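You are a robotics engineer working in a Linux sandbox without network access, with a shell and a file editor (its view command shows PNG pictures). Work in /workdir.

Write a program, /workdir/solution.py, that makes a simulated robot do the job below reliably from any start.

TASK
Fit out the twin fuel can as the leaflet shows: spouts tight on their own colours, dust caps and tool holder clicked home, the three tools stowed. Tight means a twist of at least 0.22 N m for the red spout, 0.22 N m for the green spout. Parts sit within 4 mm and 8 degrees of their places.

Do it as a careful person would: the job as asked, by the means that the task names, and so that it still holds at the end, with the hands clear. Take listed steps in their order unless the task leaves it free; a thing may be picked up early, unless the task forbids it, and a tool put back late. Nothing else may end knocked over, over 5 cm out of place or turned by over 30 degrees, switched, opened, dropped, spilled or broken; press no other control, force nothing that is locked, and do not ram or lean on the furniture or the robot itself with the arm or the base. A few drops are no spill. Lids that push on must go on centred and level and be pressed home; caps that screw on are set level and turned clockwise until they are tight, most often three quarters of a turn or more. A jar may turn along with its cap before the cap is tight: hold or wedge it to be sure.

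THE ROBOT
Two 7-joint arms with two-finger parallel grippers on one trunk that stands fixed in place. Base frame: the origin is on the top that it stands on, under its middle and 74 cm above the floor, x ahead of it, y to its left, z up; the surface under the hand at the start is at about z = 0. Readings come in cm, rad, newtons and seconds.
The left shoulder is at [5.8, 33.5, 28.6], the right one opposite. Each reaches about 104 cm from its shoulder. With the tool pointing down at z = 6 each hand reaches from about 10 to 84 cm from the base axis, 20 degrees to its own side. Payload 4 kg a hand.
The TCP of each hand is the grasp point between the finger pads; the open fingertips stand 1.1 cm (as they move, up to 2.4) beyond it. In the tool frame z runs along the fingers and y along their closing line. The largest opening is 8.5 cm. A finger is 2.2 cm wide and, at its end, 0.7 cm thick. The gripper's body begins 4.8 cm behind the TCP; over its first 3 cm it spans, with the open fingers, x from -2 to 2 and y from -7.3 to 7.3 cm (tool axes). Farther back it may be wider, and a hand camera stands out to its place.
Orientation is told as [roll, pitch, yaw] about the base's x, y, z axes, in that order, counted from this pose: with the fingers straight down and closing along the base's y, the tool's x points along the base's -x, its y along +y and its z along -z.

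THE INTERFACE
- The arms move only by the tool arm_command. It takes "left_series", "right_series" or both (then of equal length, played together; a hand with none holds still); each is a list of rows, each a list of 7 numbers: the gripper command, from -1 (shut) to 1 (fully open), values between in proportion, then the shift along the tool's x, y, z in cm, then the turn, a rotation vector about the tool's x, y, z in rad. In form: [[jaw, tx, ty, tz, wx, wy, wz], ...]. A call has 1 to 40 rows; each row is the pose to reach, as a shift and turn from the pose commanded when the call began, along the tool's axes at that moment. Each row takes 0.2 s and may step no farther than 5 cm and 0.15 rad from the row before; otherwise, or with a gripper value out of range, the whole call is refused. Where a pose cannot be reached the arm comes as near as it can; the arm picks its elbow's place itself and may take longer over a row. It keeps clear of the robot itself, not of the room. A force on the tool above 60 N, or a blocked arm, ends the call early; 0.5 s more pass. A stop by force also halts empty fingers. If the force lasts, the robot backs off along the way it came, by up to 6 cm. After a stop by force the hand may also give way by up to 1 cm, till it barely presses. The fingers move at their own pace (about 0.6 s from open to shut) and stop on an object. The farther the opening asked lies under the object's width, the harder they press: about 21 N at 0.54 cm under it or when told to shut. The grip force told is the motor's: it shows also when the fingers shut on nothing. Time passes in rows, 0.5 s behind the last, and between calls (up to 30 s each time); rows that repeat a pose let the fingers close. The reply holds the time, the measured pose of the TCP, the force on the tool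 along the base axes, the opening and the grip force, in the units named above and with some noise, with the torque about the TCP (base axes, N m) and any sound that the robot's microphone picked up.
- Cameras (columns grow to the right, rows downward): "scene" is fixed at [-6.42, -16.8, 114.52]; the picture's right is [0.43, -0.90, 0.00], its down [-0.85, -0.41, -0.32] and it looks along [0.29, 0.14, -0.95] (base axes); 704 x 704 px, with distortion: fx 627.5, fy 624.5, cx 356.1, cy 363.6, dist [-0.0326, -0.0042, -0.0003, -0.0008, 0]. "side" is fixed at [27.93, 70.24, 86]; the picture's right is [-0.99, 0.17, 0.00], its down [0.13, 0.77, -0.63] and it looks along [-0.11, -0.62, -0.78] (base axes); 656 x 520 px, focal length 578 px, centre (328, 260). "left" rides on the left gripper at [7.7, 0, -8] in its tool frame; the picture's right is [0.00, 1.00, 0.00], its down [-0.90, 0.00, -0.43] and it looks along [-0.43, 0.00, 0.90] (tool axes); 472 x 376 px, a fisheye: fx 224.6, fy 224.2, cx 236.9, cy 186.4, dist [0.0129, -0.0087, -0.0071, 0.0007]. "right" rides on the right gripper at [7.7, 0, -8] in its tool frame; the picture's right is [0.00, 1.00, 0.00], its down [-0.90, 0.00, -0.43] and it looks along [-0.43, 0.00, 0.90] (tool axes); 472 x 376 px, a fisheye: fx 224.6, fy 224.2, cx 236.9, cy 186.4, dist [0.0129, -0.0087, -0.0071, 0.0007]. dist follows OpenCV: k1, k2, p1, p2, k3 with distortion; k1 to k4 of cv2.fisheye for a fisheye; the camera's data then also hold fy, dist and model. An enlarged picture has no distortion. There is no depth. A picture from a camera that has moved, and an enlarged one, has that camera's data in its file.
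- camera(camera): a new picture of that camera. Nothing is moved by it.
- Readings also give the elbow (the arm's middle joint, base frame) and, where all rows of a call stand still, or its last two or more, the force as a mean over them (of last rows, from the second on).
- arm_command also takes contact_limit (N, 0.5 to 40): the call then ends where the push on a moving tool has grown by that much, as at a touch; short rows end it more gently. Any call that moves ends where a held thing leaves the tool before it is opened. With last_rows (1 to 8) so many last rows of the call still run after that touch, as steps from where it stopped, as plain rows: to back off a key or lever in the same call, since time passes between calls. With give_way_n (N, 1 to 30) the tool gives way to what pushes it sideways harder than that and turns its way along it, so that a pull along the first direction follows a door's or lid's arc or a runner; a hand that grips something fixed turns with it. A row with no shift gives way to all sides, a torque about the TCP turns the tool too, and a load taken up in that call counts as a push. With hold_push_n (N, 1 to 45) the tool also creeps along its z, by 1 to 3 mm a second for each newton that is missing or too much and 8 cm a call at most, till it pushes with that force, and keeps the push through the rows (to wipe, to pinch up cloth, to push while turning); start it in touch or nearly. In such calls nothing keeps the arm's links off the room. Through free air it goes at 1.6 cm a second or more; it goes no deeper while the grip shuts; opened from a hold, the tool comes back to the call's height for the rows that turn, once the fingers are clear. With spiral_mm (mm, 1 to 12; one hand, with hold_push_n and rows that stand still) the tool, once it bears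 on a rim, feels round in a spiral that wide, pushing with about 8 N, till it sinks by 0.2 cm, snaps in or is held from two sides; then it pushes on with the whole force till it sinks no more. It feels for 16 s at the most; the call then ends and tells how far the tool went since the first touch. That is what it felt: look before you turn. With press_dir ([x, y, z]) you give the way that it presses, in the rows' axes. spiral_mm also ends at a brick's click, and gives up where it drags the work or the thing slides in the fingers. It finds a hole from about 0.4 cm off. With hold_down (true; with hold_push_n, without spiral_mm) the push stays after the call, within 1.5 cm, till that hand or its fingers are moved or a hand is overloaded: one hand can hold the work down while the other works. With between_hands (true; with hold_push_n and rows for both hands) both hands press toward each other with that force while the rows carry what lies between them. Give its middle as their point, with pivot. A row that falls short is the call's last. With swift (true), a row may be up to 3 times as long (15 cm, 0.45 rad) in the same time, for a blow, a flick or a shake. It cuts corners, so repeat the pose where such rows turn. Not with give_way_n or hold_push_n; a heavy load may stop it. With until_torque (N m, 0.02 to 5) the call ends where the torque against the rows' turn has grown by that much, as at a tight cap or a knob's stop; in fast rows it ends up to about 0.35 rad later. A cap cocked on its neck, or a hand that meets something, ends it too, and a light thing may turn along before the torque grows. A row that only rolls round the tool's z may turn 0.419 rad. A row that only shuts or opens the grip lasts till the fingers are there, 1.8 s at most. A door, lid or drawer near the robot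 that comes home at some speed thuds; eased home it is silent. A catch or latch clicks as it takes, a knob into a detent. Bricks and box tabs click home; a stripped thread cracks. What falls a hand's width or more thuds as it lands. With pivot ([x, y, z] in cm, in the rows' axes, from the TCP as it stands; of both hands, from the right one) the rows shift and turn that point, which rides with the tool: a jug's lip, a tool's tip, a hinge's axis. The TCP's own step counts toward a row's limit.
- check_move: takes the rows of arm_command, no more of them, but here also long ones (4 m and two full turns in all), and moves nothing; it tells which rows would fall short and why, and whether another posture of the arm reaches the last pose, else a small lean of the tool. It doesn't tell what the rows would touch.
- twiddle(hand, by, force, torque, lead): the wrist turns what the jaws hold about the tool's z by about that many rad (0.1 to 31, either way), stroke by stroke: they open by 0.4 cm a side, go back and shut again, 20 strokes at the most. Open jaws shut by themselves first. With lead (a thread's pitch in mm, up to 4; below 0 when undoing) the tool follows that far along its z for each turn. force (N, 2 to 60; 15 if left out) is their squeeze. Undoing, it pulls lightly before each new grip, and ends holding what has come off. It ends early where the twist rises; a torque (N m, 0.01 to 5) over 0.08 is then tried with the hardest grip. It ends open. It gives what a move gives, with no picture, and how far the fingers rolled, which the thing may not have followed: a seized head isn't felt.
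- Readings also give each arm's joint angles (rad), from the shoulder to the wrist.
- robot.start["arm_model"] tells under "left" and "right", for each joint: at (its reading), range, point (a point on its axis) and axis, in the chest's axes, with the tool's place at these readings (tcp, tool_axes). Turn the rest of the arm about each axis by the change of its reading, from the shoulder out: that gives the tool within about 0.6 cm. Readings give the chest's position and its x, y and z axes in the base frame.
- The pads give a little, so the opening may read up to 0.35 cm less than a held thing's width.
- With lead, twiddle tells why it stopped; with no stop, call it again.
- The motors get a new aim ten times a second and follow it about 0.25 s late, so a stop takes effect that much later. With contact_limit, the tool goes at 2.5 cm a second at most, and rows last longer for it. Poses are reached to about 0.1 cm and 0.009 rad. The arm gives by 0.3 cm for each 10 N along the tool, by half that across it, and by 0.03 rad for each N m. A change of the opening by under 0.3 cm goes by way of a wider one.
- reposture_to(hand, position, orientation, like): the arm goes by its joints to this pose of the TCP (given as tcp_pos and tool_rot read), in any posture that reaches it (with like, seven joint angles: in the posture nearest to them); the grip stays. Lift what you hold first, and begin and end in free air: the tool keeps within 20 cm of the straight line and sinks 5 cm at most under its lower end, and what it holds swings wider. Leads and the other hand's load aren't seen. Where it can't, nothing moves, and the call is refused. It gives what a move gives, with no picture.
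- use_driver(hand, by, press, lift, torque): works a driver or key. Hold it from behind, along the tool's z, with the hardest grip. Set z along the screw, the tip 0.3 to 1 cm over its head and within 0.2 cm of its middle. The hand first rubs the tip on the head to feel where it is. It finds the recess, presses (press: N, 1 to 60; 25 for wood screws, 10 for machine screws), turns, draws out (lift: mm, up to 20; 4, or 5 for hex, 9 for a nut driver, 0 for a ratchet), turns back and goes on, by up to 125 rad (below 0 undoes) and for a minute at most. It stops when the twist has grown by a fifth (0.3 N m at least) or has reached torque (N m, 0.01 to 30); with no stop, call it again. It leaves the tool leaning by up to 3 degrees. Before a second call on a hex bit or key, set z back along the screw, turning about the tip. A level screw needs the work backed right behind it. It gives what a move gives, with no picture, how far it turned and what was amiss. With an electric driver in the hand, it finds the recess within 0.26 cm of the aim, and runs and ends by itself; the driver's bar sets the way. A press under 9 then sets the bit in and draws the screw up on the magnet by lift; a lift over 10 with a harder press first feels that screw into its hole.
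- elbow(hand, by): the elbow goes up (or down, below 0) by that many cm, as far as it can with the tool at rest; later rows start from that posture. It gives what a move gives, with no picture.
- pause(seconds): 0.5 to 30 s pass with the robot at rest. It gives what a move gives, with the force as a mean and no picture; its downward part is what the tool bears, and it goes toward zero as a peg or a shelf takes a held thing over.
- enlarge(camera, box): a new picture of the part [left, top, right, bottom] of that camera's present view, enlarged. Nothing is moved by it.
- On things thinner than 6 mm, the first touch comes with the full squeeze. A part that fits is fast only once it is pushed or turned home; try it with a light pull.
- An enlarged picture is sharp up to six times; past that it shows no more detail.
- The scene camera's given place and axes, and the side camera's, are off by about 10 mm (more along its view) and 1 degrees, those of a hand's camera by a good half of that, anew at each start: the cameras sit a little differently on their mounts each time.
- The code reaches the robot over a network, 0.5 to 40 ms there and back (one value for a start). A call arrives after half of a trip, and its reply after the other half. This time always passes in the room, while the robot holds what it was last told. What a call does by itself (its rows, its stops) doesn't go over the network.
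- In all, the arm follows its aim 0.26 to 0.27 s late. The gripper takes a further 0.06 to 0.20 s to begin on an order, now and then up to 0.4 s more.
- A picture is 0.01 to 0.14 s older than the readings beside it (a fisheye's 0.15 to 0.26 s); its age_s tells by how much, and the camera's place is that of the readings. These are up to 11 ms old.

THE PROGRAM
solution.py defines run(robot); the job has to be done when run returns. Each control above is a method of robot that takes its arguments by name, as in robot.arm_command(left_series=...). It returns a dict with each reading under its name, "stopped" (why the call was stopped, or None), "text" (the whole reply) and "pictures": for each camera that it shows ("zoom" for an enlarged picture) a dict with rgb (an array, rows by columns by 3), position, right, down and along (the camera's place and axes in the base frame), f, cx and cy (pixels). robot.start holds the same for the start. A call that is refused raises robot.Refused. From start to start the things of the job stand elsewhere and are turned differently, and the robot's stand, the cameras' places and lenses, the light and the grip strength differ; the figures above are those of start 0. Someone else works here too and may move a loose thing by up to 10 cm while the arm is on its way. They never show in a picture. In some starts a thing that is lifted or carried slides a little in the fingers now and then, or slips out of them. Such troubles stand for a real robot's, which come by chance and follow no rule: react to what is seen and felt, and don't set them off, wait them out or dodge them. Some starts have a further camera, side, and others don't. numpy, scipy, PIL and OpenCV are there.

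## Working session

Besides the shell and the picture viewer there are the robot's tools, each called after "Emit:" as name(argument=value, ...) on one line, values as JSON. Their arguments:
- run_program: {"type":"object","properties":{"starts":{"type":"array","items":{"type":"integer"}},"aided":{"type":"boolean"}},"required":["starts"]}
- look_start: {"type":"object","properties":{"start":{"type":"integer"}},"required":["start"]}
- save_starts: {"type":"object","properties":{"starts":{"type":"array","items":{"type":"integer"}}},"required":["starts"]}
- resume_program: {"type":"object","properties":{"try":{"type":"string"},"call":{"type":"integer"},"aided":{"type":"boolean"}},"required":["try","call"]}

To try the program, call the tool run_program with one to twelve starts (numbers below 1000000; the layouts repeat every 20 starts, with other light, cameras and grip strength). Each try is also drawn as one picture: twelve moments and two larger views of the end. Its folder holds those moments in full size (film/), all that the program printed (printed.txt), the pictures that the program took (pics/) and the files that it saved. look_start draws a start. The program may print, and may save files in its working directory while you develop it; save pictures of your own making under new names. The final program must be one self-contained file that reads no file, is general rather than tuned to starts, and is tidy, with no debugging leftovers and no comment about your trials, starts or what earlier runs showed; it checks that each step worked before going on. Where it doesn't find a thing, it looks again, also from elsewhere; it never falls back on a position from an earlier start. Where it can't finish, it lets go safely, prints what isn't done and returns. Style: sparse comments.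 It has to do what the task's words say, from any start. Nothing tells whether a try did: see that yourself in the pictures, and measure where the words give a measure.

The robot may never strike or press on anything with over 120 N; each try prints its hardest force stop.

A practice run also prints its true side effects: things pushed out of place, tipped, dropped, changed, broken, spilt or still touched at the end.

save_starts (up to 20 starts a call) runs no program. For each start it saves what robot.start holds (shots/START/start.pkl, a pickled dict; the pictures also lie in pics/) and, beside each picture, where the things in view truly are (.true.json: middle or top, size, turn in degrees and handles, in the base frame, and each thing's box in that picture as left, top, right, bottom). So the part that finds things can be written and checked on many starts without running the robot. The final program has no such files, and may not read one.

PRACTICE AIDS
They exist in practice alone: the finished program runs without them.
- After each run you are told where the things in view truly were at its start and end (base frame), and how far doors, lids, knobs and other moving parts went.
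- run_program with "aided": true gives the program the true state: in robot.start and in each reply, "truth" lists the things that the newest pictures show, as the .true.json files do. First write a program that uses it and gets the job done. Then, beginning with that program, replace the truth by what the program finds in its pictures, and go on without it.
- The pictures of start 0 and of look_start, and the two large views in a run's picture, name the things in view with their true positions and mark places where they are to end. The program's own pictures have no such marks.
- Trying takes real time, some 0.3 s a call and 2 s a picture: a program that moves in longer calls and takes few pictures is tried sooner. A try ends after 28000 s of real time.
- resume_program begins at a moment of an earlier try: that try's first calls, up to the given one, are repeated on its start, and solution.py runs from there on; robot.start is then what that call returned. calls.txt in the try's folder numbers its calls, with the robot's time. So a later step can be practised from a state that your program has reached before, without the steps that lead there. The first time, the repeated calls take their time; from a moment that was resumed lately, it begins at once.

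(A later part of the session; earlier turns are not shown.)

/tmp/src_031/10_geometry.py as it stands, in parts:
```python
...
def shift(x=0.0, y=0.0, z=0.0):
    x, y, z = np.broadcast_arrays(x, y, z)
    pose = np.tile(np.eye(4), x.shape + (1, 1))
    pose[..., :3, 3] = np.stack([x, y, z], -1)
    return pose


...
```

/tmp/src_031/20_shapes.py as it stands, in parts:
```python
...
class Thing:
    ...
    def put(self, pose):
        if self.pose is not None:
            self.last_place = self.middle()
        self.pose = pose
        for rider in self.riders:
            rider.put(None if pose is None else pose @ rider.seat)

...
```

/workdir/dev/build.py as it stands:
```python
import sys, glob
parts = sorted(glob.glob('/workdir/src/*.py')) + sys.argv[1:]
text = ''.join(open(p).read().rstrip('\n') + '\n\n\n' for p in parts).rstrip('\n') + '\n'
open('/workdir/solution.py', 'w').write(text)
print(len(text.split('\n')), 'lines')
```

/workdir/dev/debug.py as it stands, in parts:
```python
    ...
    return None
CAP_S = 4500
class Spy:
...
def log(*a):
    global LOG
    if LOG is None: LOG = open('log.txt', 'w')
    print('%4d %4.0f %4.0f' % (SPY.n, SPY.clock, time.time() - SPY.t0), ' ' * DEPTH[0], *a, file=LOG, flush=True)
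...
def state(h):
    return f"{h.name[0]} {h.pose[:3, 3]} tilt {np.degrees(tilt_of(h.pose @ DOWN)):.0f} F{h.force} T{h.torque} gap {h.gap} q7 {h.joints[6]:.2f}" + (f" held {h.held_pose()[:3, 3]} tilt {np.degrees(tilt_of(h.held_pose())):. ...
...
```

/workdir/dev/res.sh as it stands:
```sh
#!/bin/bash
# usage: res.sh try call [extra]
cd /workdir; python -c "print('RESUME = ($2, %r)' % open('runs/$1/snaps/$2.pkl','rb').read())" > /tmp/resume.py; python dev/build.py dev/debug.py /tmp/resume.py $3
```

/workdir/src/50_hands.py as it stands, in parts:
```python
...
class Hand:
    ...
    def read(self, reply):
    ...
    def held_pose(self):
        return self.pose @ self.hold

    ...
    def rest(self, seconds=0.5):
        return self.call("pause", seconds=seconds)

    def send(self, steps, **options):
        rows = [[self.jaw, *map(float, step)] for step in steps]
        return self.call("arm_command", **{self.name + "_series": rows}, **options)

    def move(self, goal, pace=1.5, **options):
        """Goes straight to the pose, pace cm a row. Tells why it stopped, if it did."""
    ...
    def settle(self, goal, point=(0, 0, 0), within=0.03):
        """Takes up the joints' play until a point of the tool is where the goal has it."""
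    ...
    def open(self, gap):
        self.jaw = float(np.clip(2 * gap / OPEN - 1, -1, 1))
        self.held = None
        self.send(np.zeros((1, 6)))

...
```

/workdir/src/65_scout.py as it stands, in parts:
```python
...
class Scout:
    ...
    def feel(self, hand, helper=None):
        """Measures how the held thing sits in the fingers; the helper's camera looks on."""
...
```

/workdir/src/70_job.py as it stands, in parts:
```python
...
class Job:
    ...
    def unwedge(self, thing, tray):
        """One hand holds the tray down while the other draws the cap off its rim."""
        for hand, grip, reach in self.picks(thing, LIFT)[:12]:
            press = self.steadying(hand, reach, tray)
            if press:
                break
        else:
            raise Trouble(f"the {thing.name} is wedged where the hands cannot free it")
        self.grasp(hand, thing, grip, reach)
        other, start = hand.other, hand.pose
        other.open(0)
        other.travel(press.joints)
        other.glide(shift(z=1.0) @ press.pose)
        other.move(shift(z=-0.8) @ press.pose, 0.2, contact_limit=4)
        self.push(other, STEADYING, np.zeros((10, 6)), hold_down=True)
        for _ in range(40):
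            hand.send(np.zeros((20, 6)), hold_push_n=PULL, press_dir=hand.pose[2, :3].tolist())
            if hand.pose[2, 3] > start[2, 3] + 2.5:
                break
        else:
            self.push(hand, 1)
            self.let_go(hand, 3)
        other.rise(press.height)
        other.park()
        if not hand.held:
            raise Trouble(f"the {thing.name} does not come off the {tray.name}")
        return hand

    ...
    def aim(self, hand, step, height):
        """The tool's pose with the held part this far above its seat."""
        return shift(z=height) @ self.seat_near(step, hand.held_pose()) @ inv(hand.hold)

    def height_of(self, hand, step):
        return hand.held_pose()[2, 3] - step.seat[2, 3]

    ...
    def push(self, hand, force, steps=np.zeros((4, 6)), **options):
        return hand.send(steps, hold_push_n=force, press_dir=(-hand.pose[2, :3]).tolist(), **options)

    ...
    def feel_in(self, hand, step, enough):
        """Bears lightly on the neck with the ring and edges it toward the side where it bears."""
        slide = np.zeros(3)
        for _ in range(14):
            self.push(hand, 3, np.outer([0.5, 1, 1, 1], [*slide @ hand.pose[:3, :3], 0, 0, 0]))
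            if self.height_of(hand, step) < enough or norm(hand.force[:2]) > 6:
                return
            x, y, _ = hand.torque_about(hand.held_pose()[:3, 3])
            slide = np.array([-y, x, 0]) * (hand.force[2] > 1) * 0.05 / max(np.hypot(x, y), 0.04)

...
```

```bash
cd /workdir && grep -v '^ *File\|^    \S\|~~~' runs/033_start85/log.txt | sed -n '8,75p' | cut -c1-200
```

```text
 599  937   15   fetch dust cap of the red side
 599  937   16    unwedge dust cap of the red side blue tray
 607  962   44      fit3 dust cap of th v1 sup 0.89 n 77 mid [22.2  32.3   1.57] tilt 0.2  moved 0.39 err [ 0.   -0.   -0.03] true tilt 0 yaw -90.0
 607  962   44      fit4 dust cap of th v1 sup 0.89 n 77 mid [22.2  32.3   1.56] tilt 0.1  moved 0.25 err [ 0.   -0.   -0.04] true tilt 0 yaw -90.0
 610  966   48      fit5 dust cap of th v1 sup 0.90 n 95 mid [22.18 32.29  1.52] tilt 0.0  moved 0.05 err [-0.02 -0.01 -0.08] true tilt 0 yaw -90.0
 610  966   48      fit6 dust cap of th v2 sup 0.95 n 172 mid [22.2  32.28  1.47] tilt 0.2  moved 0.30 err [ 0.   -0.02 -0.13] true tilt 0 yaw -90.0
 618  974   58     take r [22.6  32.05  3.24] tilt 15 F[ 1.07 -0.11  1.06] T[ 0.07 -0.07 -0.12] gap 2.52 q7 1.07 held [22.3  32.34  0.46] tilt 0.2 grip 31.0
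 622  986   83     arm_command ["stopped in row 8 (left hand): the force on the tool changed by as much as was asked; the commanded pose now lies on the row's line, as far along as the tool got"]
 623  989   87      pull l [33.93 40.83  2.95] tilt 15 F[-4.16 -1.92 33.82] T[ 0.01 -0.05  0.1 ] gap 0.0 q7 -0.66
 623  989   87         other r [22.55 32.05  3.24] tilt 15 F[ 0.7   0.46 -0.28] T[ 0.02  0.01 -0.03] gap 2.52 q7 1.07 held [22.25 32.34  0.46] tilt 0.2
 624  989   89         truth [('red dust cap', [22.3, 32.3, 1.6], 0), ('blue fittings tray', [36.6, 37.6, 0.6], 0)]
 624  989   89     push 38 l [33.93 40.83  2.95] tilt 15 F[-4.16 -1.92 33.82] T[ 0.01 -0.05  0.1 ] gap 0.0 q7 -0.66
 625  993  100     pull r [22.55 32.04  3.26] tilt 15 F[  1.7    6.71 -14.21] T[ 0.16 -0.05 -0.02] gap 2.52 q7 1.07 held [22.26 32.33  0.48] tilt 0.1
 625  993  100        other l [33.93 40.83  2.95] tilt 15 F[-4.76 -2.08 38.9 ] T[ 0.08 -0.04  0.08] gap 0.0 q7 -0.66
 626  998  109     pull r [22.55 32.03  3.29] tilt 15 F[  1.72   7.04 -15.02] T[ 0.14 -0.07 -0.03] gap 2.52 q7 1.07 held [22.26 32.32  0.51] tilt 0.1
 626  998  109        other l [33.93 40.83  2.95] tilt 15 F[-4.76 -2.23 38.69] T[ 0.03 -0.03  0.01] gap 0.0 q7 -0.66
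 627 1002  117     pull r [22.56 32.01  3.31] tilt 15 F[  1.65   6.93 -14.84] T[ 0.11 -0.06 -0.02] gap 2.52 q7 1.07 held [22.27 32.3   0.53] tilt 0.1
 627 1002  117        other l [33.93 40.83  2.95] tilt 15 F[-4.8  -2.13 38.67] T[ 0.06 -0.06  0.02] gap 0.0 q7 -0.66
 628 1002  119        truth [('red dust cap', [22.3, 32.3, 1.7], 0), ('blue fittings tray', [36.6, 37.6, 0.6], 0)]
 629 1007  127     pull r [22.56 32.    3.34] tilt 15 F[  1.66   6.96 -14.93] T[ 0.15 -0.07 -0.03] gap 2.52 q7 1.06 held [22.27 32.29  0.56] tilt 0.1
 629 1007  127        other l [33.93 40.83  2.95] tilt 15 F[-4.83 -2.1  38.85] T[ 0.02 -0.02  0.02] gap 0.0 q7 -0.66
 630 1012  134     pull r [22.56 32.    3.35] tilt 15 F[  1.21   5.15 -14.74] T[ 0.05 -0.09 -0.08] gap 2.52 q7 1.06 held [22.26 32.27  0.56] tilt 0.2
 630 1012  134        other l [33.93 40.83  2.95] tilt 15 F[-4.77 -2.26 38.75] T[ 0.03 -0.02  0.04] gap 0.0 q7 -0.66
 631 1016  143     pull r [22.56 31.99  3.38] tilt 15 F[  1.13   5.01 -15.02] T[ 0.08 -0.03 -0.08] gap 2.52 q7 1.06 held [22.27 32.27  0.59] tilt 0.2
 631 1016  143        other l [33.93 40.83  2.95] tilt 15 F[-4.7  -2.07 38.71] T[ 0.02 -0.02 -0.01] gap 0.0 q7 -0.66
 632 1016  145        truth [('red dust cap', [22.3, 32.3, 1.8], 0), ('blue fittings tray', [36.6, 37.6, 0.6], 0)]
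 633 1021  152     pull r [22.56 31.98  3.4 ] tilt 15 F[  1.18   4.93 -14.96] T[ 0.07 -0.1  -0.06] gap 2.52 q7 1.06 held [22.27 32.26  0.61] tilt 0.2
 633 1021  152        other l [33.93 40.83  2.95] tilt 15 F[-4.75 -2.1  38.9 ] T[ 0.06 -0.04  0.02] gap 0.0 q7 -0.66
 634 1025  162     pull r [22.55 31.94  3.45] tilt 15 F[  1.34   5.08 -14.83] T[ 0.09 -0.08 -0.1 ] gap 2.52 q7 1.06 held [22.26 32.22  0.66] tilt 0.2
 634 1025  162        other l [33.93 40.83  2.95] tilt 15 F[-4.61 -2.23 38.75] T[ 0.02 -0.04  0.  ] gap 0.0 q7 -0.66
 635 1030  170     pull r [22.55 31.93  3.48] tilt 15 F[  1.21   4.87 -14.87] T[ 0.09 -0.08 -0.12] gap 2.52 q7 1.06 held [22.26 32.21  0.69] tilt 0.2
 635 1030  170        other l [33.94 40.83  2.95] tilt 15 F[-4.84 -2.28 38.61] T[ 0.04 -0.04  0.  ] gap 0.0 q7 -0.66
 636 1030  172        truth [('red dust cap', [22.3, 32.2, 1.8], 0), ('blue fittings tray', [36.6, 37.6, 0.6], 0)]
 637 1034  180     pull r [22.55 31.95  3.53] tilt 15 F[  1.18   4.87 -15.16] T[ 0.1  -0.09 -0.09] gap 2.52 q7 1.06 held [22.26 32.23  0.74] tilt 0.2
 637 1034  180        other l [33.94 40.83  2.95] tilt 15 F[-4.74 -2.18 38.64] T[ 0.03 -0.03  0.02] gap 0.0 q7 -0.66
 638 1039  188     pull r [22.55 31.94  3.55] tilt 15 F[  1.02   5.06 -15.06] T[ 0.1  -0.08 -0.1 ] gap 2.52 q7 1.06 held [22.26 32.22  0.76] tilt 0.2
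 638 1039  188        other l [33.94 40.83  2.95] tilt 15 F[-4.66 -2.38 38.68] T[ 0.01 -0.01 -0.01] gap 0.0 q7 -0.66
 639 1044  198     pull r [22.55 31.93  3.58] tilt 15 F[  1.24   4.97 -14.91] T[ 0.11 -0.1  -0.09] gap 2.52 q7 1.06 held [22.26 32.21  0.79] tilt 0.2
 639 1044  198        other l [33.94 40.83  2.95] tilt 15 F[-4.76 -2.25 38.59] T[ 0.06 -0.05  0.  ] gap 0.0 q7 -0.66
 640 1044  200        truth [('red dust cap', [22.3, 32.2, 1.9], 0), ('blue fittings tray', [36.6, 37.6, 0.6], 0)]
 641 1048  210     pull r [22.56 31.9   3.6 ] tilt 15 F[  1.2    4.83 -14.95] T[ 0.06 -0.06 -0.08] gap 2.52 q7 1.06 held [22.27 32.18  0.81] tilt 0.2
 641 1048  210        other l [33.94 40.83  2.95] tilt 15 F[-4.58 -2.14 38.68] T[ 0.01 -0.04 -0.01] gap 0.0 q7 -0.66
 642 1053  221     pull r [22.56 31.89  3.63] tilt 15 F[  1.2    4.91 -14.88] T[ 0.08 -0.06 -0.1 ] gap 2.52 q7 1.06 held [22.27 32.17  0.84] tilt 0.2
 642 1053  221        other l [33.94 40.83  2.95] tilt 15 F[-4.86 -2.19 38.67] T[ 0.04 -0.03  0.03] gap 0.0 q7 -0.66
 643 1057  232     pull r [22.56 31.89  3.65] tilt 15 F[  1.07   4.9  -14.92] T[ 0.1  -0.06 -0.11] gap 2.52 q7 1.06 held [22.27 32.17  0.86] tilt 0.2
 643 1057  232        other l [33.94 40.83  2.95] tilt 15 F[-4.76 -2.19 38.68] T[ 0.02 -0.02  0.  ] gap 0.0 q7 -0.66
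 644 1057  234        truth [('red dust cap', [22.3, 32.2, 2.0], 0), ('blue fittings tray', [36.6, 37.6, 0.6], 0)]
 645 1062  245     pull r [22.55 31.88  3.68] tilt 15 F[  1.77   1.98 -15.55] T[-0.01 -0.1  -0.13] gap 2.52 q7 1.06 held [22.26 32.15  0.89] tilt 0.2
 645 1062  245        other l [33.94 40.83  2.95] tilt 15 F[-4.77 -2.15 38.68] T[ 0.05 -0.03 -0.02] gap 0.0 q7 -0.66
 646 1067  256     pull r [22.55 31.89  3.71] tilt 15 F[  2.36  -0.72 -14.84] T[-0.07 -0.12 -0.12] gap 2.52 q7 1.06 held [22.26 32.16  0.92] tilt 0.2
 646 1067  256        other l [33.94 40.83  2.95] tilt 15 F[-4.67 -2.17 38.64] T[ 0.05 -0.05  0.  ] gap 0.0 q7 -0.66
 647 1071  268     pull r [22.55 31.91  3.71] tilt 15 F[  2.42  -0.74 -14.86] T[-0.02 -0.08 -0.12] gap 2.52 q7 1.06 held [22.26 32.18  0.92] tilt 0.2
 647 1071  268        other l [33.94 40.83  2.95] tilt 15 F[-4.64 -2.18 38.67] T[-0.01 -0.04  0.02] gap 0.0 q7 -0.66
 648 1071  270        truth [('red dust cap', [22.3, 32.2, 2.1], 0), ('blue fittings tray', [36.6, 37.6, 0.6], 0)]
 649 1076  280     pull r [22.55 31.91  3.73] tilt 15 F[  2.48  -0.72 -14.86] T[-0.05 -0.14 -0.13] gap 2.52 q7 1.06 held [22.26 32.18  0.94] tilt 0.2
 649 1076  280        other l [33.94 40.83  2.95] tilt 15 F[-4.64 -2.24 38.67] T[ 0.02 -0.03 -0.03] gap 0.0 q7 -0.66
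 650 1080  291     pull r [22.55 31.91  3.76] tilt 15 F[  2.48  -0.63 -14.92] T[-0.06 -0.13 -0.15] gap 2.52 q7 1.06 held [22.26 32.18  0.97] tilt 0.2
 650 1080  291        other l [33.94 40.83  2.95] tilt 15 F[-4.66 -2.13 38.52] T[ 0.06 -0.05 -0.02] gap 0.0 q7 -0.66
 651 1085  303     pull r [22.58 32.01  7.85] tilt 15 F[ 1.49 -0.6  -9.  ] T[ 0.04 -0.01  0.02] gap 2.52 q7 1.06 held [22.28 32.3   5.07] tilt 0.2
 651 1085  303        other l [33.94 40.83  2.95] tilt 15 F[-4.64 -2.15 38.45] T[ 0.03 -0.03  0.01] gap 0.0 q7 -0.66
 652 1085  305        truth [('red dust cap', [22.3, 32.2, 6.3], 6), ('blue fittings tray', [36.6, 37.6, 0.6], 0)]
 658 1101  342    lifted r [22.57 31.96 19.85] tilt 15 F[-0.09 -0.13 -0.1 ] T[-0.04  0.01  0.02] gap 2.52 q7 1.03 held [22.28 32.25 17.07] tilt 0.2
 659 1101  344     fit7 dust cap of th v1 sup 0.83 n 91 mid [22.24 32.2  18.16] tilt 5.2  moved 0.06 err [-0.06 -0.   -0.04] true tilt 5 yaw -87.0
 659 1101  344     fit8 dust cap of th v1 sup 0.82 n 91 mid [22.24 32.2  18.16] tilt 5.2  moved 0.06 err [-0.06 -0.   -0.04] true tilt 5 yaw -87.0
 659 1101  344    feel [-0.43 -0.03  2.77] r [22.57 31.96 19.85] tilt 15 F[-0.09 -0.13 -0.1 ] T[-0.04  0.01  0.02] gap 2.52 q7 1.03 held [22.33 32.15 17.07] tilt 5.2
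 659 1101  344   bring right dust cap of the red side .
 663 1106  356     fit9 dust cap of th v1 sup 0.81 n 96 mid [14.52  8.44 32.98] tilt 0.5  moved 0.04 err [-0.08  0.04 -0.02] true tilt 1 yaw -76.0
 663 1106  357     fit10 dust cap of th v1 sup 0.53 n 70 mid [15.12  7.99 32.12] tilt 14.3  moved 1.14 err [ 0.52 -0.41 -0.88] true tilt 1 yaw -76.0
```

View /workdir/runs/033_start85/film.png

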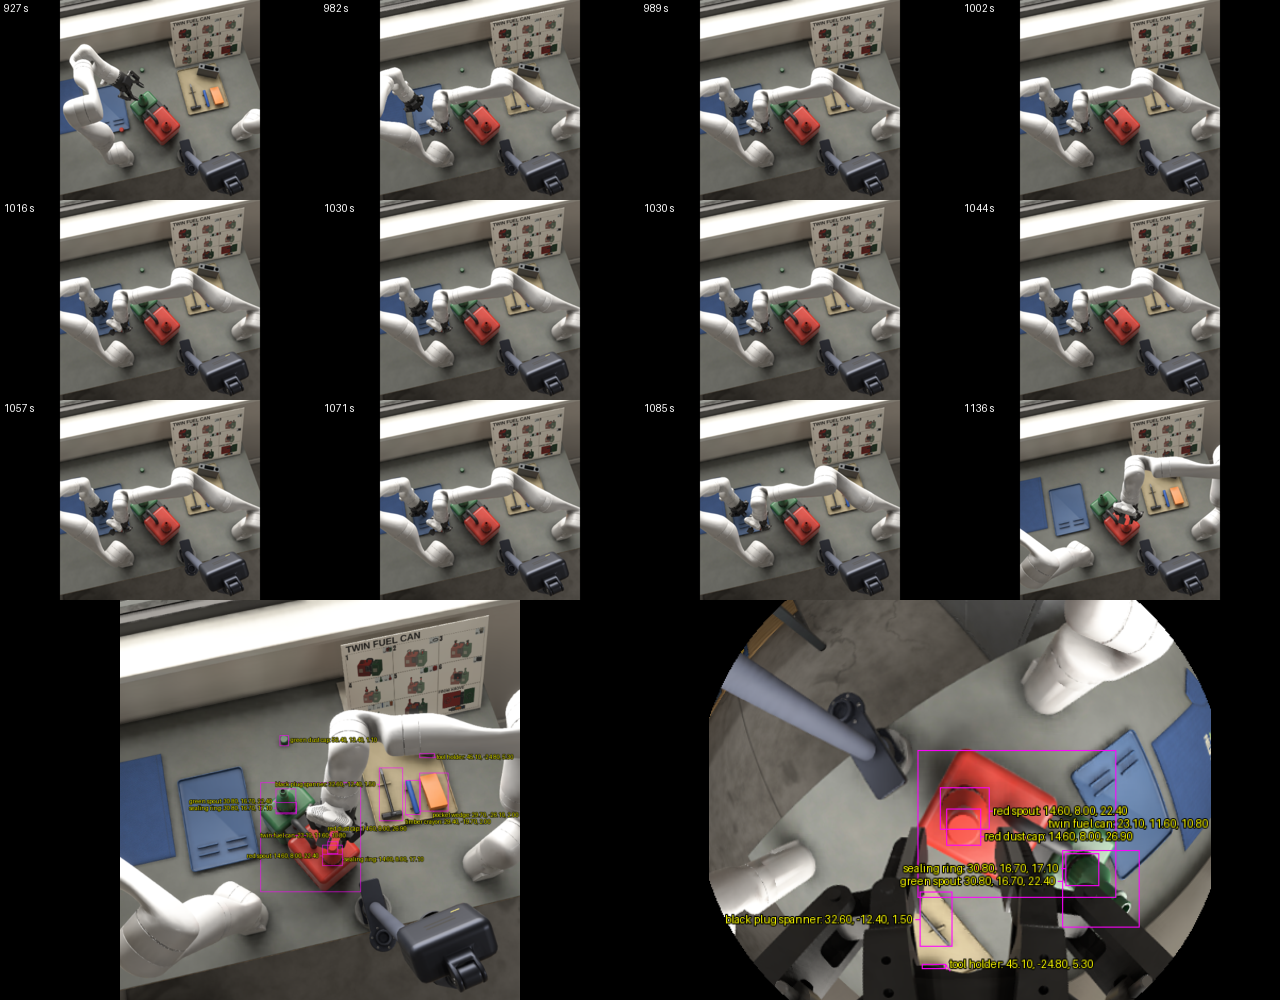

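```bash
cd /workdir && sed -i 's/        for _ in range(40):\n            hand.send(np.zeros((20/XX/' src/70_job.py && python - <<'E'
J='src/70_job.py'
s=open(J).read()
s=s.replace('''        for _ in range(40):
            hand.send(np.zeros((20, 6))''','''        for _ in range(35):
            hand.send(np.zeros((40, 6))''')
open(J,'w').write(s)
E
sed -n '128,153p' runs/031_start88/log.txt | cut -c1-170
cat > /tmp/xr.py <<'E'
old_insert = Job.insert
def new_insert(self, hand, step, enough):
    home = self.can.pose
    for size, a in [(0.15, 0), (0.15, 90), (0.15, 180), (0.15, 270), (0.3, 45), (0.3, 135), (0.3, 225), (0.3, 315), (0, 0)]:
        off = size * np.array([np.cos(np.radians(a)), np.sin(np.radians(a))])
        self.can.put(shift(*off) @ home)
        log('=== OFFSET', off)
        hand.settle(self.aim(hand, step, step.entry + 1.2), hand.hold[:3, 3], 0.06)
        try: old_insert(self, hand, step, enough)
        except Trouble: continue
        log('IN', state(hand), (hand.held_pose() - home @ step.seat)[:3, 3])
        hand.move(shift(z=step.entry + 1.2 - self.height_of(hand, step)) @ hand.pose, 0.3)
        hand.rest(); self.can.put(home); self.scout.feel(hand)
    raise KeyboardInterrupt('done')
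Job.insert = new_insert
E
bash dev/res.sh 031_start88 202 /tmp/xr.py
```

```text
 201  338 1063     fit61 sealing ring o v1 sup 0.92 n 197 mid [38.23 14.86 20.67] tilt 0.3  moved 0.01 err [-0.07  0.06 -0.03] true tilt 1 yaw -88.0
 201  338 1064    feel [-0.01 -0.08  1.79] l [38.47 15.24 22.1 ] tilt 14 F[-0.11  0.09 -0.28] T[ 0.01  0.04 -0.02] gap 5.21 q7 -1.59 held [38.23 14.86 20.37] tilt 0.3
 201  338 1064    !! back_out the sealing ring of the green side catches on its way in
 201  338 1064   !! install the sealing ring of the green side catches on its way in
 202  339 1066  SNAP 202 sealing ring of the green side
 202  339 1066  install sealing ring of the green side
 202  339 1066   bring left sealing ring of the green side .
 206  342 1073     fit62 sealing ring o v1 sup 0.93 n 196 mid [38.09 14.85 24.  ] tilt 0.3  moved 0.03 err [-0.11  0.05 -0.  ] true tilt 1 yaw -88.0
 206  342 1074     fit63 sealing ring o v1 sup 0.93 n 196 mid [38.09 14.85 24.  ] tilt 0.3  moved 0.03 err [-0.11  0.05 -0.  ] true tilt 1 yaw -88.0
 206  342 1074    feel [ 0.02 -0.1   1.8 ] l [38.32 15.19 25.45] tilt 14 F[ 0.17  0.09 -0.24] T[ 0.04 -0.02  0.  ] gap 5.21 q7 -1.58 held [38.09 14.84 23.7 ] tilt 0.3
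 208  342 1082     fit64 can v2 sup 0.85 n 1001 mid [45.53  9.21 10.8 ] tilt 0.0 x 137 z -102 moved 0.04 err [ 0.06  0.17 -0.42] true tilt 0 yaw 137.0
 211  347 1092     fit65 sealing ring o v1 sup 0.94 n 198 mid [38.02 14.91 20.71] tilt 0.0  moved 0.04 err [-0.08  0.01  0.01] true tilt 0 yaw -88.0
 211  347 1092     fit66 sealing ring o v1 sup 0.93 n 198 mid [38.02 14.91 20.72] tilt 0.2  moved 0.04 err [-0.08  0.01  0.02] true tilt 0 yaw -88.0
 211  347 1092    feel [ 0.01 -0.07  1.78] l [38.23 15.26 22.15] tilt 14 F[0.2  0.   0.14] T[ 0.02 -0.01 -0.07] gap 5.21 q7 -1.61 held [38.02 14.91 20.41] tilt 0.0
 213  347 1100     fit67 can v4 sup 0.86 n 1968 mid [45.52  9.2  10.8 ] tilt 0.0 x 137 z -100 moved 0.01 err [ 0.06  0.16 -0.49] true tilt 0 yaw 137.0
 214  352 1107   brought l [38.34 15.3  22.15] tilt 14 F[ 0.8 -0.8 -0.1] T[0.05 0.   0.04] gap 5.21 q7 -1.61 held [38.13 14.95 20.41] tilt 0.0
 223  359 1121    arm_command ["stopped in row 2 (left hand): the force on the tool changed by as much as was asked; the commanded pose now lies on the row's line, as far
 223  359 1121   ease_in -> . l [38.31 15.21 20.74] tilt 14 F[ 0.8 -0.7  1.4] T[-0.04 -0.01  0.01] gap 5.21 q7 -1.62 held [38.1  14.86 19.  ] tilt 0.0
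 223  359 1121   ease 0.05 0.03 0.05 0.04 0.03 0.04 0.03 0.03 0.05
 223  359 1121   back_out left sealing ring of the green side catches on its way in
 226  362 1128     fit68 sealing ring o v1 sup 0.93 n 195 mid [37.96 14.85 20.67] tilt 0.2  moved 0.05 err [-0.14  0.05 -0.03] true tilt 0 yaw -88.0
 226  362 1128     fit69 sealing ring o v1 sup 0.93 n 195 mid [37.96 14.85 20.67] tilt 0.2  moved 0.05 err [-0.14  0.05 -0.03] true tilt 0 yaw -88.0
 226  362 1128    feel [-0.03 -0.09  1.79] l [38.22 15.22 22.11] tilt 14 F[-0.05 -0.05  0.08] T[0.01 0.04 0.01] gap 5.21 q7 -1.61 held [37.96 14.85 20.37] tilt 0.2
 226  362 1128    !! back_out the sealing ring of the green side catches on its way in
 226  362 1128   !! install the sealing ring of the green side catches on its way in
 227  363 1131  SNAP 227 sealing ring of the green side
2499 lines
```

Emit:
resume_program(try="031_start88", call=202, aided=true)

```text
start 88: the program ran to its end; ended at 552 s after 198 calls; force stops 0; side effects: can seal is still touched; picture: runs/034_start88/film.png
truly, at the start (base frame, cm): twin fuel can middle [45.5, 9.1, 10.8], turned 137.0 degrees; sealing ring middle [27.7, 41.7, 1.5], turned -90.0 degrees; neck strainer middle [34.9, 30.4, 2.2], turned -7.0 degrees; sealing ring middle [27.7, 33.3, 1.5], turned -90.0 degrees; neck strainer middle [20.3, 24.9, 1.8], turned 142.0 degrees; pocket wedge middle [29.7, -26.1, 2.0], turned -90.0 degrees; timber crayon middle [29.4, -19.7, 2.0], turned -90.0 degrees; black plug spanner middle [32.6, -12.4, 1.5], turned -90.0 degrees; red spout middle [14.9, 39.4, 5.0], turned -126.0 degrees; red dust cap middle [26.2, 19.1, 1.1], turned -73.0 degrees; green spout middle [47.6, 36.6, 5.4], turned -84.0 degrees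; green dust cap middle [55.2, 32.2, 1.1], turned 89.0 degrees; tool holder middle [46.7, -20.9, 5.3], turned -90.0 degrees; blue fittings tray middle [36.6, 37.5, 0.6], turned -90.0 degrees; beige tool tray middle [36.6, -19.5, 0.8], turned -90.0 degrees; fuel can leaflet middle [63.1, -28.0, 13.3], turned -90.0 degrees
truly, at the end (base frame, cm): twin fuel can middle [45.4, 9.2, 10.8], turned 136.0 degrees; sealing ring middle [38.2, 14.9, 20.6], turned -86.0 degrees; neck strainer middle [34.9, 30.4, 2.2], turned -7.0 degrees; sealing ring middle [51.5, 2.2, 17.1], turned -119.0 degrees; neck strainer middle [20.3, 24.9, 1.8], turned 142.0 degrees; pocket wedge middle [29.7, -26.1, 2.0], turned -90.0 degrees; timber crayon middle [29.4, -19.7, 2.0], turned -90.0 degrees; black plug spanner middle [32.6, -12.4, 1.5], turned -90.0 degrees; red spout middle [14.9, 39.4, 5.0], turned -126.0 degrees; red dust cap middle [26.2, 19.1, 1.1], turned -73.0 degrees; green spout middle [47.6, 36.6, 5.4], turned -84.0 degrees; green dust cap middle [55.2, 32.2, 1.1], turned 89.0 degrees; tool holder middle [46.7, -20.9, 5.3], turned -90.0 degrees; blue fittings tray middle [36.6, 37.5, 0.6], turned -90.0 degrees; beige tool tray middle [36.6, -19.5, 0.8], turned -90.0 degrees
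ine 2450, in new_install
    snapshot(self, step.thing.name); return old_install(self, step)
                                            ~~~~~~~~~~~^^^^^^^^^^^^
  File "solution.py", line 2373, in new
    try: r = old(self, *a, **k)
             ~~~^^^^^^^^^^^^^^^
  File "solution.py", line 1760, in install
    hand = self.place(hand or self.fetch(step), step)
  File "solution.py", line 2155, in place
    self.insert(hand, step, 1.3 if step.thing.shape is SPOUT else max(0.9, 0.2 * step.entry))
    ~~~~~~~~~~~^^^^^^^^^^^^^^^^^^^^^^^^^^^^^^^^^^^^^^^^^^^^^^^^^^^^^^^^^^^^^^^^^^^^^^^^^^^^^^
  File "solution.py", line 2497, in new_insert
    raise KeyboardInterrupt('done')
KeyboardInterrupt: done
```

```bash
cd /workdir && grep -E 'OFFSET|twist|IN |feel_in ->|ease_in ->|lower|back_out|can v' runs/034_start88/log.txt | sed -E 's/ l \[[^]]*\] tilt [0-9]+//; s/gap [0-9.]+ q7 [-0-9.]+//; s/^ *([0-9]+) +[0-9]+ +[0-9]+/\1/' | cut -c1-150
```

```text
211     fit3 can v2 sup 0.84 n 1022 mid [45.5   9.19 10.8 ] tilt 0.0 x 136 z -103 moved 0.03 err [ 0.03  0.16 -0.51] true tilt 0 yaw 137.0
216     fit6 can v4 sup 0.86 n 1989 mid [45.5   9.19 10.8 ] tilt 0.0 x 136 z -100 moved 0.00 err [ 0.03  0.16 -0.52] true tilt 0 yaw 137.0
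216    fit7 can v2 sup 0.88 n 464 mid [45.54  9.21 10.91] tilt 0.0 x 136 z -135 moved 0.12 err [ 0.07  0.18 -0.61] true tilt 0 yaw 137.0
218   === OFFSET [0.15 0.  ]
228   ease_in -> . F[-0.5  0.7  1. ] T[0.   0.03 0.03]  held [38.38 14.83 19.13] tilt 0.1
229    twist 0.03 [0.04 0.08] F[-2.01 -0.46  2.31] T[0.02 0.12 0.02]  held [38.38 14.83 19.12] tilt 0.3
230    twist -0.02 [0.02 0.07] F[-0.93  0.05  2.86] T[ 0.01  0.09 -0.02]  held [38.36 14.82 19.11] tilt 0.2
231    twist 0.02 [0.   0.04] F[-1.17 -0.28  2.34] T[-0.01  0.07  0.02]  held [38.35 14.82 19.1 ] tilt 0.2
232    twist -0.06 [-0.01  0.08] F[-0.87  0.06  2.74] T[-0.02  0.1  -0.06]  held [38.35 14.82 19.09] tilt 0.1
233    twist -0.02 [ 0.02 -0.01] F[-0.5  -0.56  0.58] T[ 0.01  0.   -0.02]  held [38.21 14.88 19.03] tilt 0.3
234    twist 0.03 [-0.04  0.03] F[-1.1  -0.15  2.6 ] T[-0.05  0.05  0.03]  held [38.22 14.86 18.94] tilt 0.2
235    twist -0.01 [ 0.01 -0.02] F[-0.85 -0.09  0.67] T[ 0.01  0.   -0.01]  held [38.2  14.85 18.62] tilt 0.4
236    twist 0.02 [-0.02  0.02] F[-0.38  0.05  0.29] T[-0.02  0.03  0.02]  held [38.22 14.82 18.22] tilt 0.4
237    twist -0.00 [0.02 0.  ] F[ 0.16  0.21 -0.12] T[0.02 0.   0.  ]  held [38.17 14.83 17.79] tilt 0.4
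238   feel_in -> None F[-0.17  0.27  1.92] T[0.12 0.12 0.  ]  held [38.21 14.81 17.46] tilt 0.4
238   IN F[-0.17  0.27  1.92] T[0.12 0.12 0.  ]  held [38.21 14.81 17.46] tilt 0.4 [-0.01 -0.07  0.71]
241   === OFFSET [0.   0.15]
250   ease_in -> . F[0.  0.4 0.5] T[ 0.01  0.02 -0.01]  held [38.2 15.  19.1] tilt 0.3
251    twist 0.02 [-0.05  0.01] F[ 0.1  -1.24  1.85] T[-0.08  0.01  0.02]  held [38.2  14.91 18.95] tilt 0.2
252    twist 0.01 [-0.08 -0.03] F[-0.02 -0.86  2.79] T[-0.1  -0.02  0.01]  held [38.19 14.9  18.94] tilt 0.1
253    twist -0.02 [-0.04  0.01] F[-0.27 -1.    2.8 ] T[-0.07  0.02 -0.02]  held [38.19 14.88 18.91] tilt 0.1
254    twist 0.03 [-0.   -0.03] F[-0.36 -0.84  0.54] T[-0.02 -0.02  0.03]  held [38.19 14.86 18.68] tilt 0.0
255    twist -0.00 [-0. -0.] F[ 0.01 -0.41  0.28] T[-0.01  0.    0.  ]  held [38.22 14.86 18.32] tilt 0.0
256    twist 0.01 [0.01 0.  ] F[ 0.15 -0.29  0.06] T[0.   0.   0.01]  held [38.21 14.87 17.93] tilt 0.0
257   feel_in -> None F[ 0.01 -0.53 -0.09] T[ 0.02 -0.01  0.01]  held [38.2  14.86 17.47] tilt 0.0
257   IN F[ 0.01 -0.53 -0.09] T[ 0.02 -0.01  0.01]  held [38.2  14.86 17.47] tilt 0.0 [-0.02 -0.03  0.72]
260   === OFFSET [-0.15  0.  ]
274   ease_in -> . F[-0.4  0.5  0.2] T[-0.01  0.    0.  ]  held [38.07 14.93 18.7 ] tilt 0.5
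275   lower -> 0.63 F[ 0.1 -0.5  1. ] T[0.05 0.02 0.  ]  held [38.05 14.91 17.38] tilt 0.5
275   IN F[ 0.1 -0.5  1. ] T[0.05 0.02 0.  ]  held [38.05 14.91 17.38] tilt 0.5 [-0.17  0.03  0.63]
278   === OFFSET [-0.   -0.15]
288   ease_in -> . F[ 0.8 -0.6  0. ] T[-0.04 -0.02 -0.01]  held [38.25 14.7  19.19] tilt 0.2
289    twist 0.01 [0.03 0.08] F[-0.46  0.68  2.77] T[0.03 0.09 0.01]  held [38.24 14.73 19.15] tilt 0.2
290    twist -0.02 [0.04 0.02] F[0.91 1.33 1.92] T[ 0.06  0.01 -0.02]  held [38.15 14.73 19.1 ] tilt 0.2
291    twist 0.00 [0.06 0.02] F[0.24 1.13 2.33] T[0.07 0.02 0.  ]  held [38.13 14.74 19.07] tilt 0.2
292    twist 0.00 [0.03 0.03] F[-0.14  0.87  2.94] T[0.04 0.04 0.  ]  held [38.13 14.77 19.03] tilt 0.2
293    twist 0.00 [0.11 0.02] F[0.15 0.81 2.99] T[0.11 0.02 0.  ]  held [38.12 14.79 19.01] tilt 0.2
294    twist 0.02 [-0.02  0.02] F[-0.01  0.04  0.11] T[-0.02  0.02  0.02]  held [38.09 14.87 18.54] tilt 0.3
295    twist 0.03 [-0.02  0.  ] F[-0.04  0.06 -0.4 ] T[-0.02  0.    0.03]  held [38.08 14.87 18.13] tilt 0.3
296    twist -0.02 [0.03 0.01] F[ 0.23  0.13 -0.12] T[ 0.03  0.01 -0.02]  held [38.08 14.91 17.68] tilt 0.3
297   feel_in -> None F[0.18 0.29 1.63] T[ 0.05  0.05 -0.02]  held [38.1  14.91 17.45] tilt 0.2
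297   IN F[0.18 0.29 1.63] T[ 0.05  0.05 -0.02]  held [38.1  14.91 17.45] tilt 0.2 [-0.12  0.02  0.7 ]
300   === OFFSET [0.21 0.21]
308   ease_in -> . F[-0.8  0.1  0.1] T[ 0.01  0.01 -0.02]  held [38.44 15.09 19.18] tilt 0.2
309    twist -0.01 [0.01 0.05] F[-0.64  0.14  2.68] T[ 0.01  0.06 -0.01]  held [38.44 15.09 19.17] tilt 0.2
310    twist -0.04 [0.01 0.05] F[0.84 0.65 2.68] T[ 0.01  0.04 -0.04]  held [38.44 15.09 19.18] tilt 0.2
311    twist -0.03 [-0.02  0.06] F[1.01 0.39 2.52] T[-0.02  0.05 -0.03]  held [38.44 15.08 19.18] tilt 0.2
312    twist -0.03 [-0.02  0.07] F[-0.02  0.19  1.2 ] T[-0.02  0.07 -0.03]  held [38.21 15.04 19.03] tilt 0.2
313    twist 0.02 [-0.04  0.08] F[-0.99 -0.18  2.61] T[-0.05  0.1   0.02]  held [38.24 15.02 19.  ] tilt 0.1
314    twist 0.01 [-0.05  0.03] F[-0.53 -0.43  2.81] T[-0.06  0.04  0.01]  held [38.23 15.02 18.98] tilt 0.1
315    twist 0.01 [-0.01  0.03] F[-0.01 -0.15 -0.08] T[-0.01  0.03  0.01]  held [38.17 14.97 18.57] tilt 0.1
316    twist -0.04 [0.01 0.02] F[ 0.06 -0.42  0.06] T[ 0.    0.02 -0.04]  held [38.15 14.95 18.21] tilt 0.2
317    twist -0.00 [-0.02 -0.02] F[ 0.   -0.13 -0.43] T[-0.02 -0.02  0.  ]  held [38.12 14.96 17.75] tilt 0.2
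318   feel_in -> None F[-0.18  0.44  2.07] T[0.07 0.09 0.04]  held [38.16 14.99 17.53] tilt 0.3
318   IN F[-0.18  0.44  2.07] T[0.07 0.09 0.04]  held [38.16 14.99 17.53] tilt 0.3 [-0.06  0.11  0.79]
321   === OFFSET [-0.21  0.21]
330   ease_in -> . F[ 1.  -0.2 -0.1] T[ 0.   -0.02  0.  ]  held [38.   14.99 19.05] tilt 0.1
331    twist 0.00 [-0.04 -0.06] F[ 1.27 -1.75  2.1 ] T[-0.07 -0.08  0.01]  held [38.03 15.02 19.02] tilt 0.5
332    twist -0.01 [-0.02 -0.04] F[ 0.33 -1.26  1.9 ] T[-0.04 -0.04 -0.01]  held [38.06 14.98 18.98] tilt 0.2
333    twist 0.01 [-0.05  0.04] F[ 1.02 -0.89 -0.42] T[-0.06  0.02  0.01]  held [38.06 14.96 18.73] tilt 0.1
334    twist -0.03 [ 0.03 -0.02] F[ 0.21 -0.01 -0.21] T[ 0.03 -0.02 -0.03]  held [38.06 14.99 18.29] tilt 0.1
335    twist 0.01 [-0.    0.02] F[ 0.55 -0.28  0.43] T[-0.01  0.01  0.01]  held [38.06 14.99 17.83] tilt 0.1
336   feel_in -> None F[0.07 0.05 0.99] T[ 0.    0.06 -0.01]  held [38.11 14.97 17.5 ] tilt 0.1
336   IN F[0.07 0.05 0.99] T[ 0.    0.06 -0.01]  held [38.11 14.97 17.5 ] tilt 0.1 [-0.11  0.09  0.75]
339   === OFFSET [-0.21 -0.21]
347   ease_in -> . F[0.  0.3 0.1] T[ 0.03 -0.06 -0.02]  held [38.05 14.66 19.22] tilt 0.2
348    twist 0.01 [ 0.09 -0.04] F[-0.17  0.11  2.23] T[ 0.09 -0.03  0.01]  held [38.05 14.66 19.13] tilt 0.3
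349    twist -0.04 [ 0.02 -0.02] F[0.02 0.2  1.24] T[ 0.02 -0.02 -0.04]  held [38.04 14.84 18.97] tilt 0.3
350    twist 0.03 [0.03 0.  ] F[-0.32  0.77  2.53] T[0.04 0.01 0.03]  held [38.05 14.85 18.95] tilt 0.3
351    twist 0.03 [ 0.   -0.03] F[0.16 0.65 1.69] T[ 0.01 -0.03  0.03]  held [38.05 14.88 18.78] tilt 0.2
352    twist -0.04 [-0.02 -0.02] F[-0.08  1.04  0.64] T[-0.01 -0.02 -0.04]  held [38.09 14.87 18.48] tilt 0.3
353    twist -0.02 [ 0.01 -0.02] F[0.47 0.38 0.16] T[ 0.02 -0.03 -0.02]  held [38.06 14.88 18.03] tilt 0.2
354   feel_in -> None F[ 0.07  0.16 -0.16] T[ 0.02 -0.02  0.01]  held [38.09 14.89 17.6 ] tilt 0.2
354   IN F[ 0.07  0.16 -0.16] T[ 0.02 -0.02  0.01]  held [38.09 14.89 17.6 ] tilt 0.2 [-0.13  0.01  0.85]
357   === OFFSET [ 0.21 -0.21]
365   ease_in -> . F[0.3 0.1 0.9] T[-0.01  0.01  0.01]  held [38.44 14.74 19.21] tilt 0.2
366    twist -0.04 [0.06 0.02] F[-0.43  0.07  2.52] T[ 0.05  0.03 -0.04]  held [38.44 14.74 19.21] tilt 0.2
367    twist 0.01 [0.04 0.04] F[-0.55 -0.02  2.62] T[0.03 0.05 0.01]  held [38.45 14.74 19.21] tilt 0.2
368    twist 0.01 [-0.    0.07] F[ 1.5  -1.14  2.75] T[-0.03  0.05  0.02]  held [38.4  14.78 19.21] tilt 0.1
369    twist 0.00 [-0.02  0.07] F[ 1.82 -0.2   3.67] T[-0.03  0.05  0.01]  held [38.39 14.78 19.21] tilt 0.1
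370    twist 0.03 [0.02 0.04] F[1.76 0.5  2.84] T[0.02 0.02 0.03]  held [38.4  14.77 19.19] tilt 0.1
371    twist 0.00 [0.01 0.03] F[ 1.73 -0.8   2.47] T[-0.01  0.01  0.01]  held [38.33 14.79 19.19] tilt 0.1
372    twist -0.02 [-0.01  0.03] F[1.49 0.23 2.45] T[-0.01  0.01 -0.02]  held [38.18 14.85 19.1 ] tilt 0.3
373    twist 0.00 [0.   0.04] F[-0.64  0.03  1.5 ] T[0.   0.05 0.  ]  held [38.13 14.85 18.88] tilt 0.2
374    twist -0.02 [-0.02  0.04] F[ 0.14 -0.16  0.06] T[-0.02  0.04 -0.02]  held [38.13 14.85 18.38] tilt 0.2
375    twist -0.03 [-0.02  0.01] F[-0.28  0.03 -0.1 ] T[-0.02  0.01 -0.03]  held [38.13 14.87 18.04] tilt 0.2
376   feel_in -> None F[-0.66  0.58  0.55] T[0.09 0.1  0.02]  held [38.05 14.84 17.59] tilt 0.5
376   IN F[-0.66  0.58  0.55] T[0.09 0.1  0.02]  held [38.05 14.84 17.59] tilt 0.5 [-0.17 -0.04  0.84]
379   === OFFSET [0. 0.]
390   ease_in -> . F[ 0.5 -0.2 -0.2] T[0. 0. 0.]  held [38.23 14.91 19.08] tilt 0.1
391    twist 0.01 [0.02 0.04] F[-0.82  0.05  2.67] T[0.01 0.06 0.01]  held [38.23 14.88 19.04] tilt 0.1
392    twist 0.00 [0.02 0.04] F[-0.89  0.17  2.74] T[0.01 0.06 0.  ]  held [38.21 14.88 19.02] tilt 0.1
393    twist 0.01 [-0.04  0.04] F[-0.81 -1.06  2.7 ] T[-0.06  0.06  0.01]  held [38.14 14.95 18.96] tilt 0.1
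394    twist 0.02 [0.01 0.  ] F[ 0.15 -0.16  0.41] T[0.01 0.   0.02]  held [38.13 14.94 18.84] tilt 0.1
395    twist 0.01 [ 0.03 -0.01] F[-0.25 -0.07  0.17] T[ 0.03 -0.01  0.01]  held [38.16 14.94 18.4 ] tilt 0.1
396    twist -0.00 [-0.01 -0.01] F[-0.08 -0.2   0.24] T[-0.01 -0.01  0.  ]  held [38.12 14.95 17.91] tilt 0.1
397   feel_in -> None F[-0.02 -0.05  0.86] T[0.05 0.07 0.03]  held [38.11 14.95 17.58] tilt 0.1
397   IN F[-0.02 -0.05  0.86] T[0.05 0.07 0.03]  held [38.11 14.95 17.58] tilt 0.1 [-0.11  0.06  0.83]
```

```bash
cd /workdir && python - <<'E'
J='src/70_job.py'
s=open(J).read()
s=s.replace('''        for _ in range(14):
            self.push(hand, 3,''','''        for _ in range(22):
            self.push(hand, 3,''')
open(J,'w').write(s)
E
export OMP_NUM_THREADS=1 OPENBLAS_NUM_THREADS=1; timeout 570 python dev/mock.py 0 1 13 12 7 10 17 2>&1 | tail -40
```

```text
--- 0
The can is fitted out.
   calls 627 57 s
--- 1
The can is fitted out.
   calls 595 58 s
--- 13
The can is fitted out.
   calls 610 56 s
--- 12
The can is fitted out.
   calls 657 72 s
--- 7
The can is fitted out.
   calls 605 58 s
--- 10
The can is fitted out.
   calls 616 64 s
--- 17
The can is fitted out.
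   calls 615 58 s
```

```bash
cd /workdir && sed -i 's/^CAP_S = 4500/CAP_S = 5400/' dev/debug.py && python dev/build.py dev/debug.py && cp -r src /tmp/src_035
```

```text
2479 lines
```

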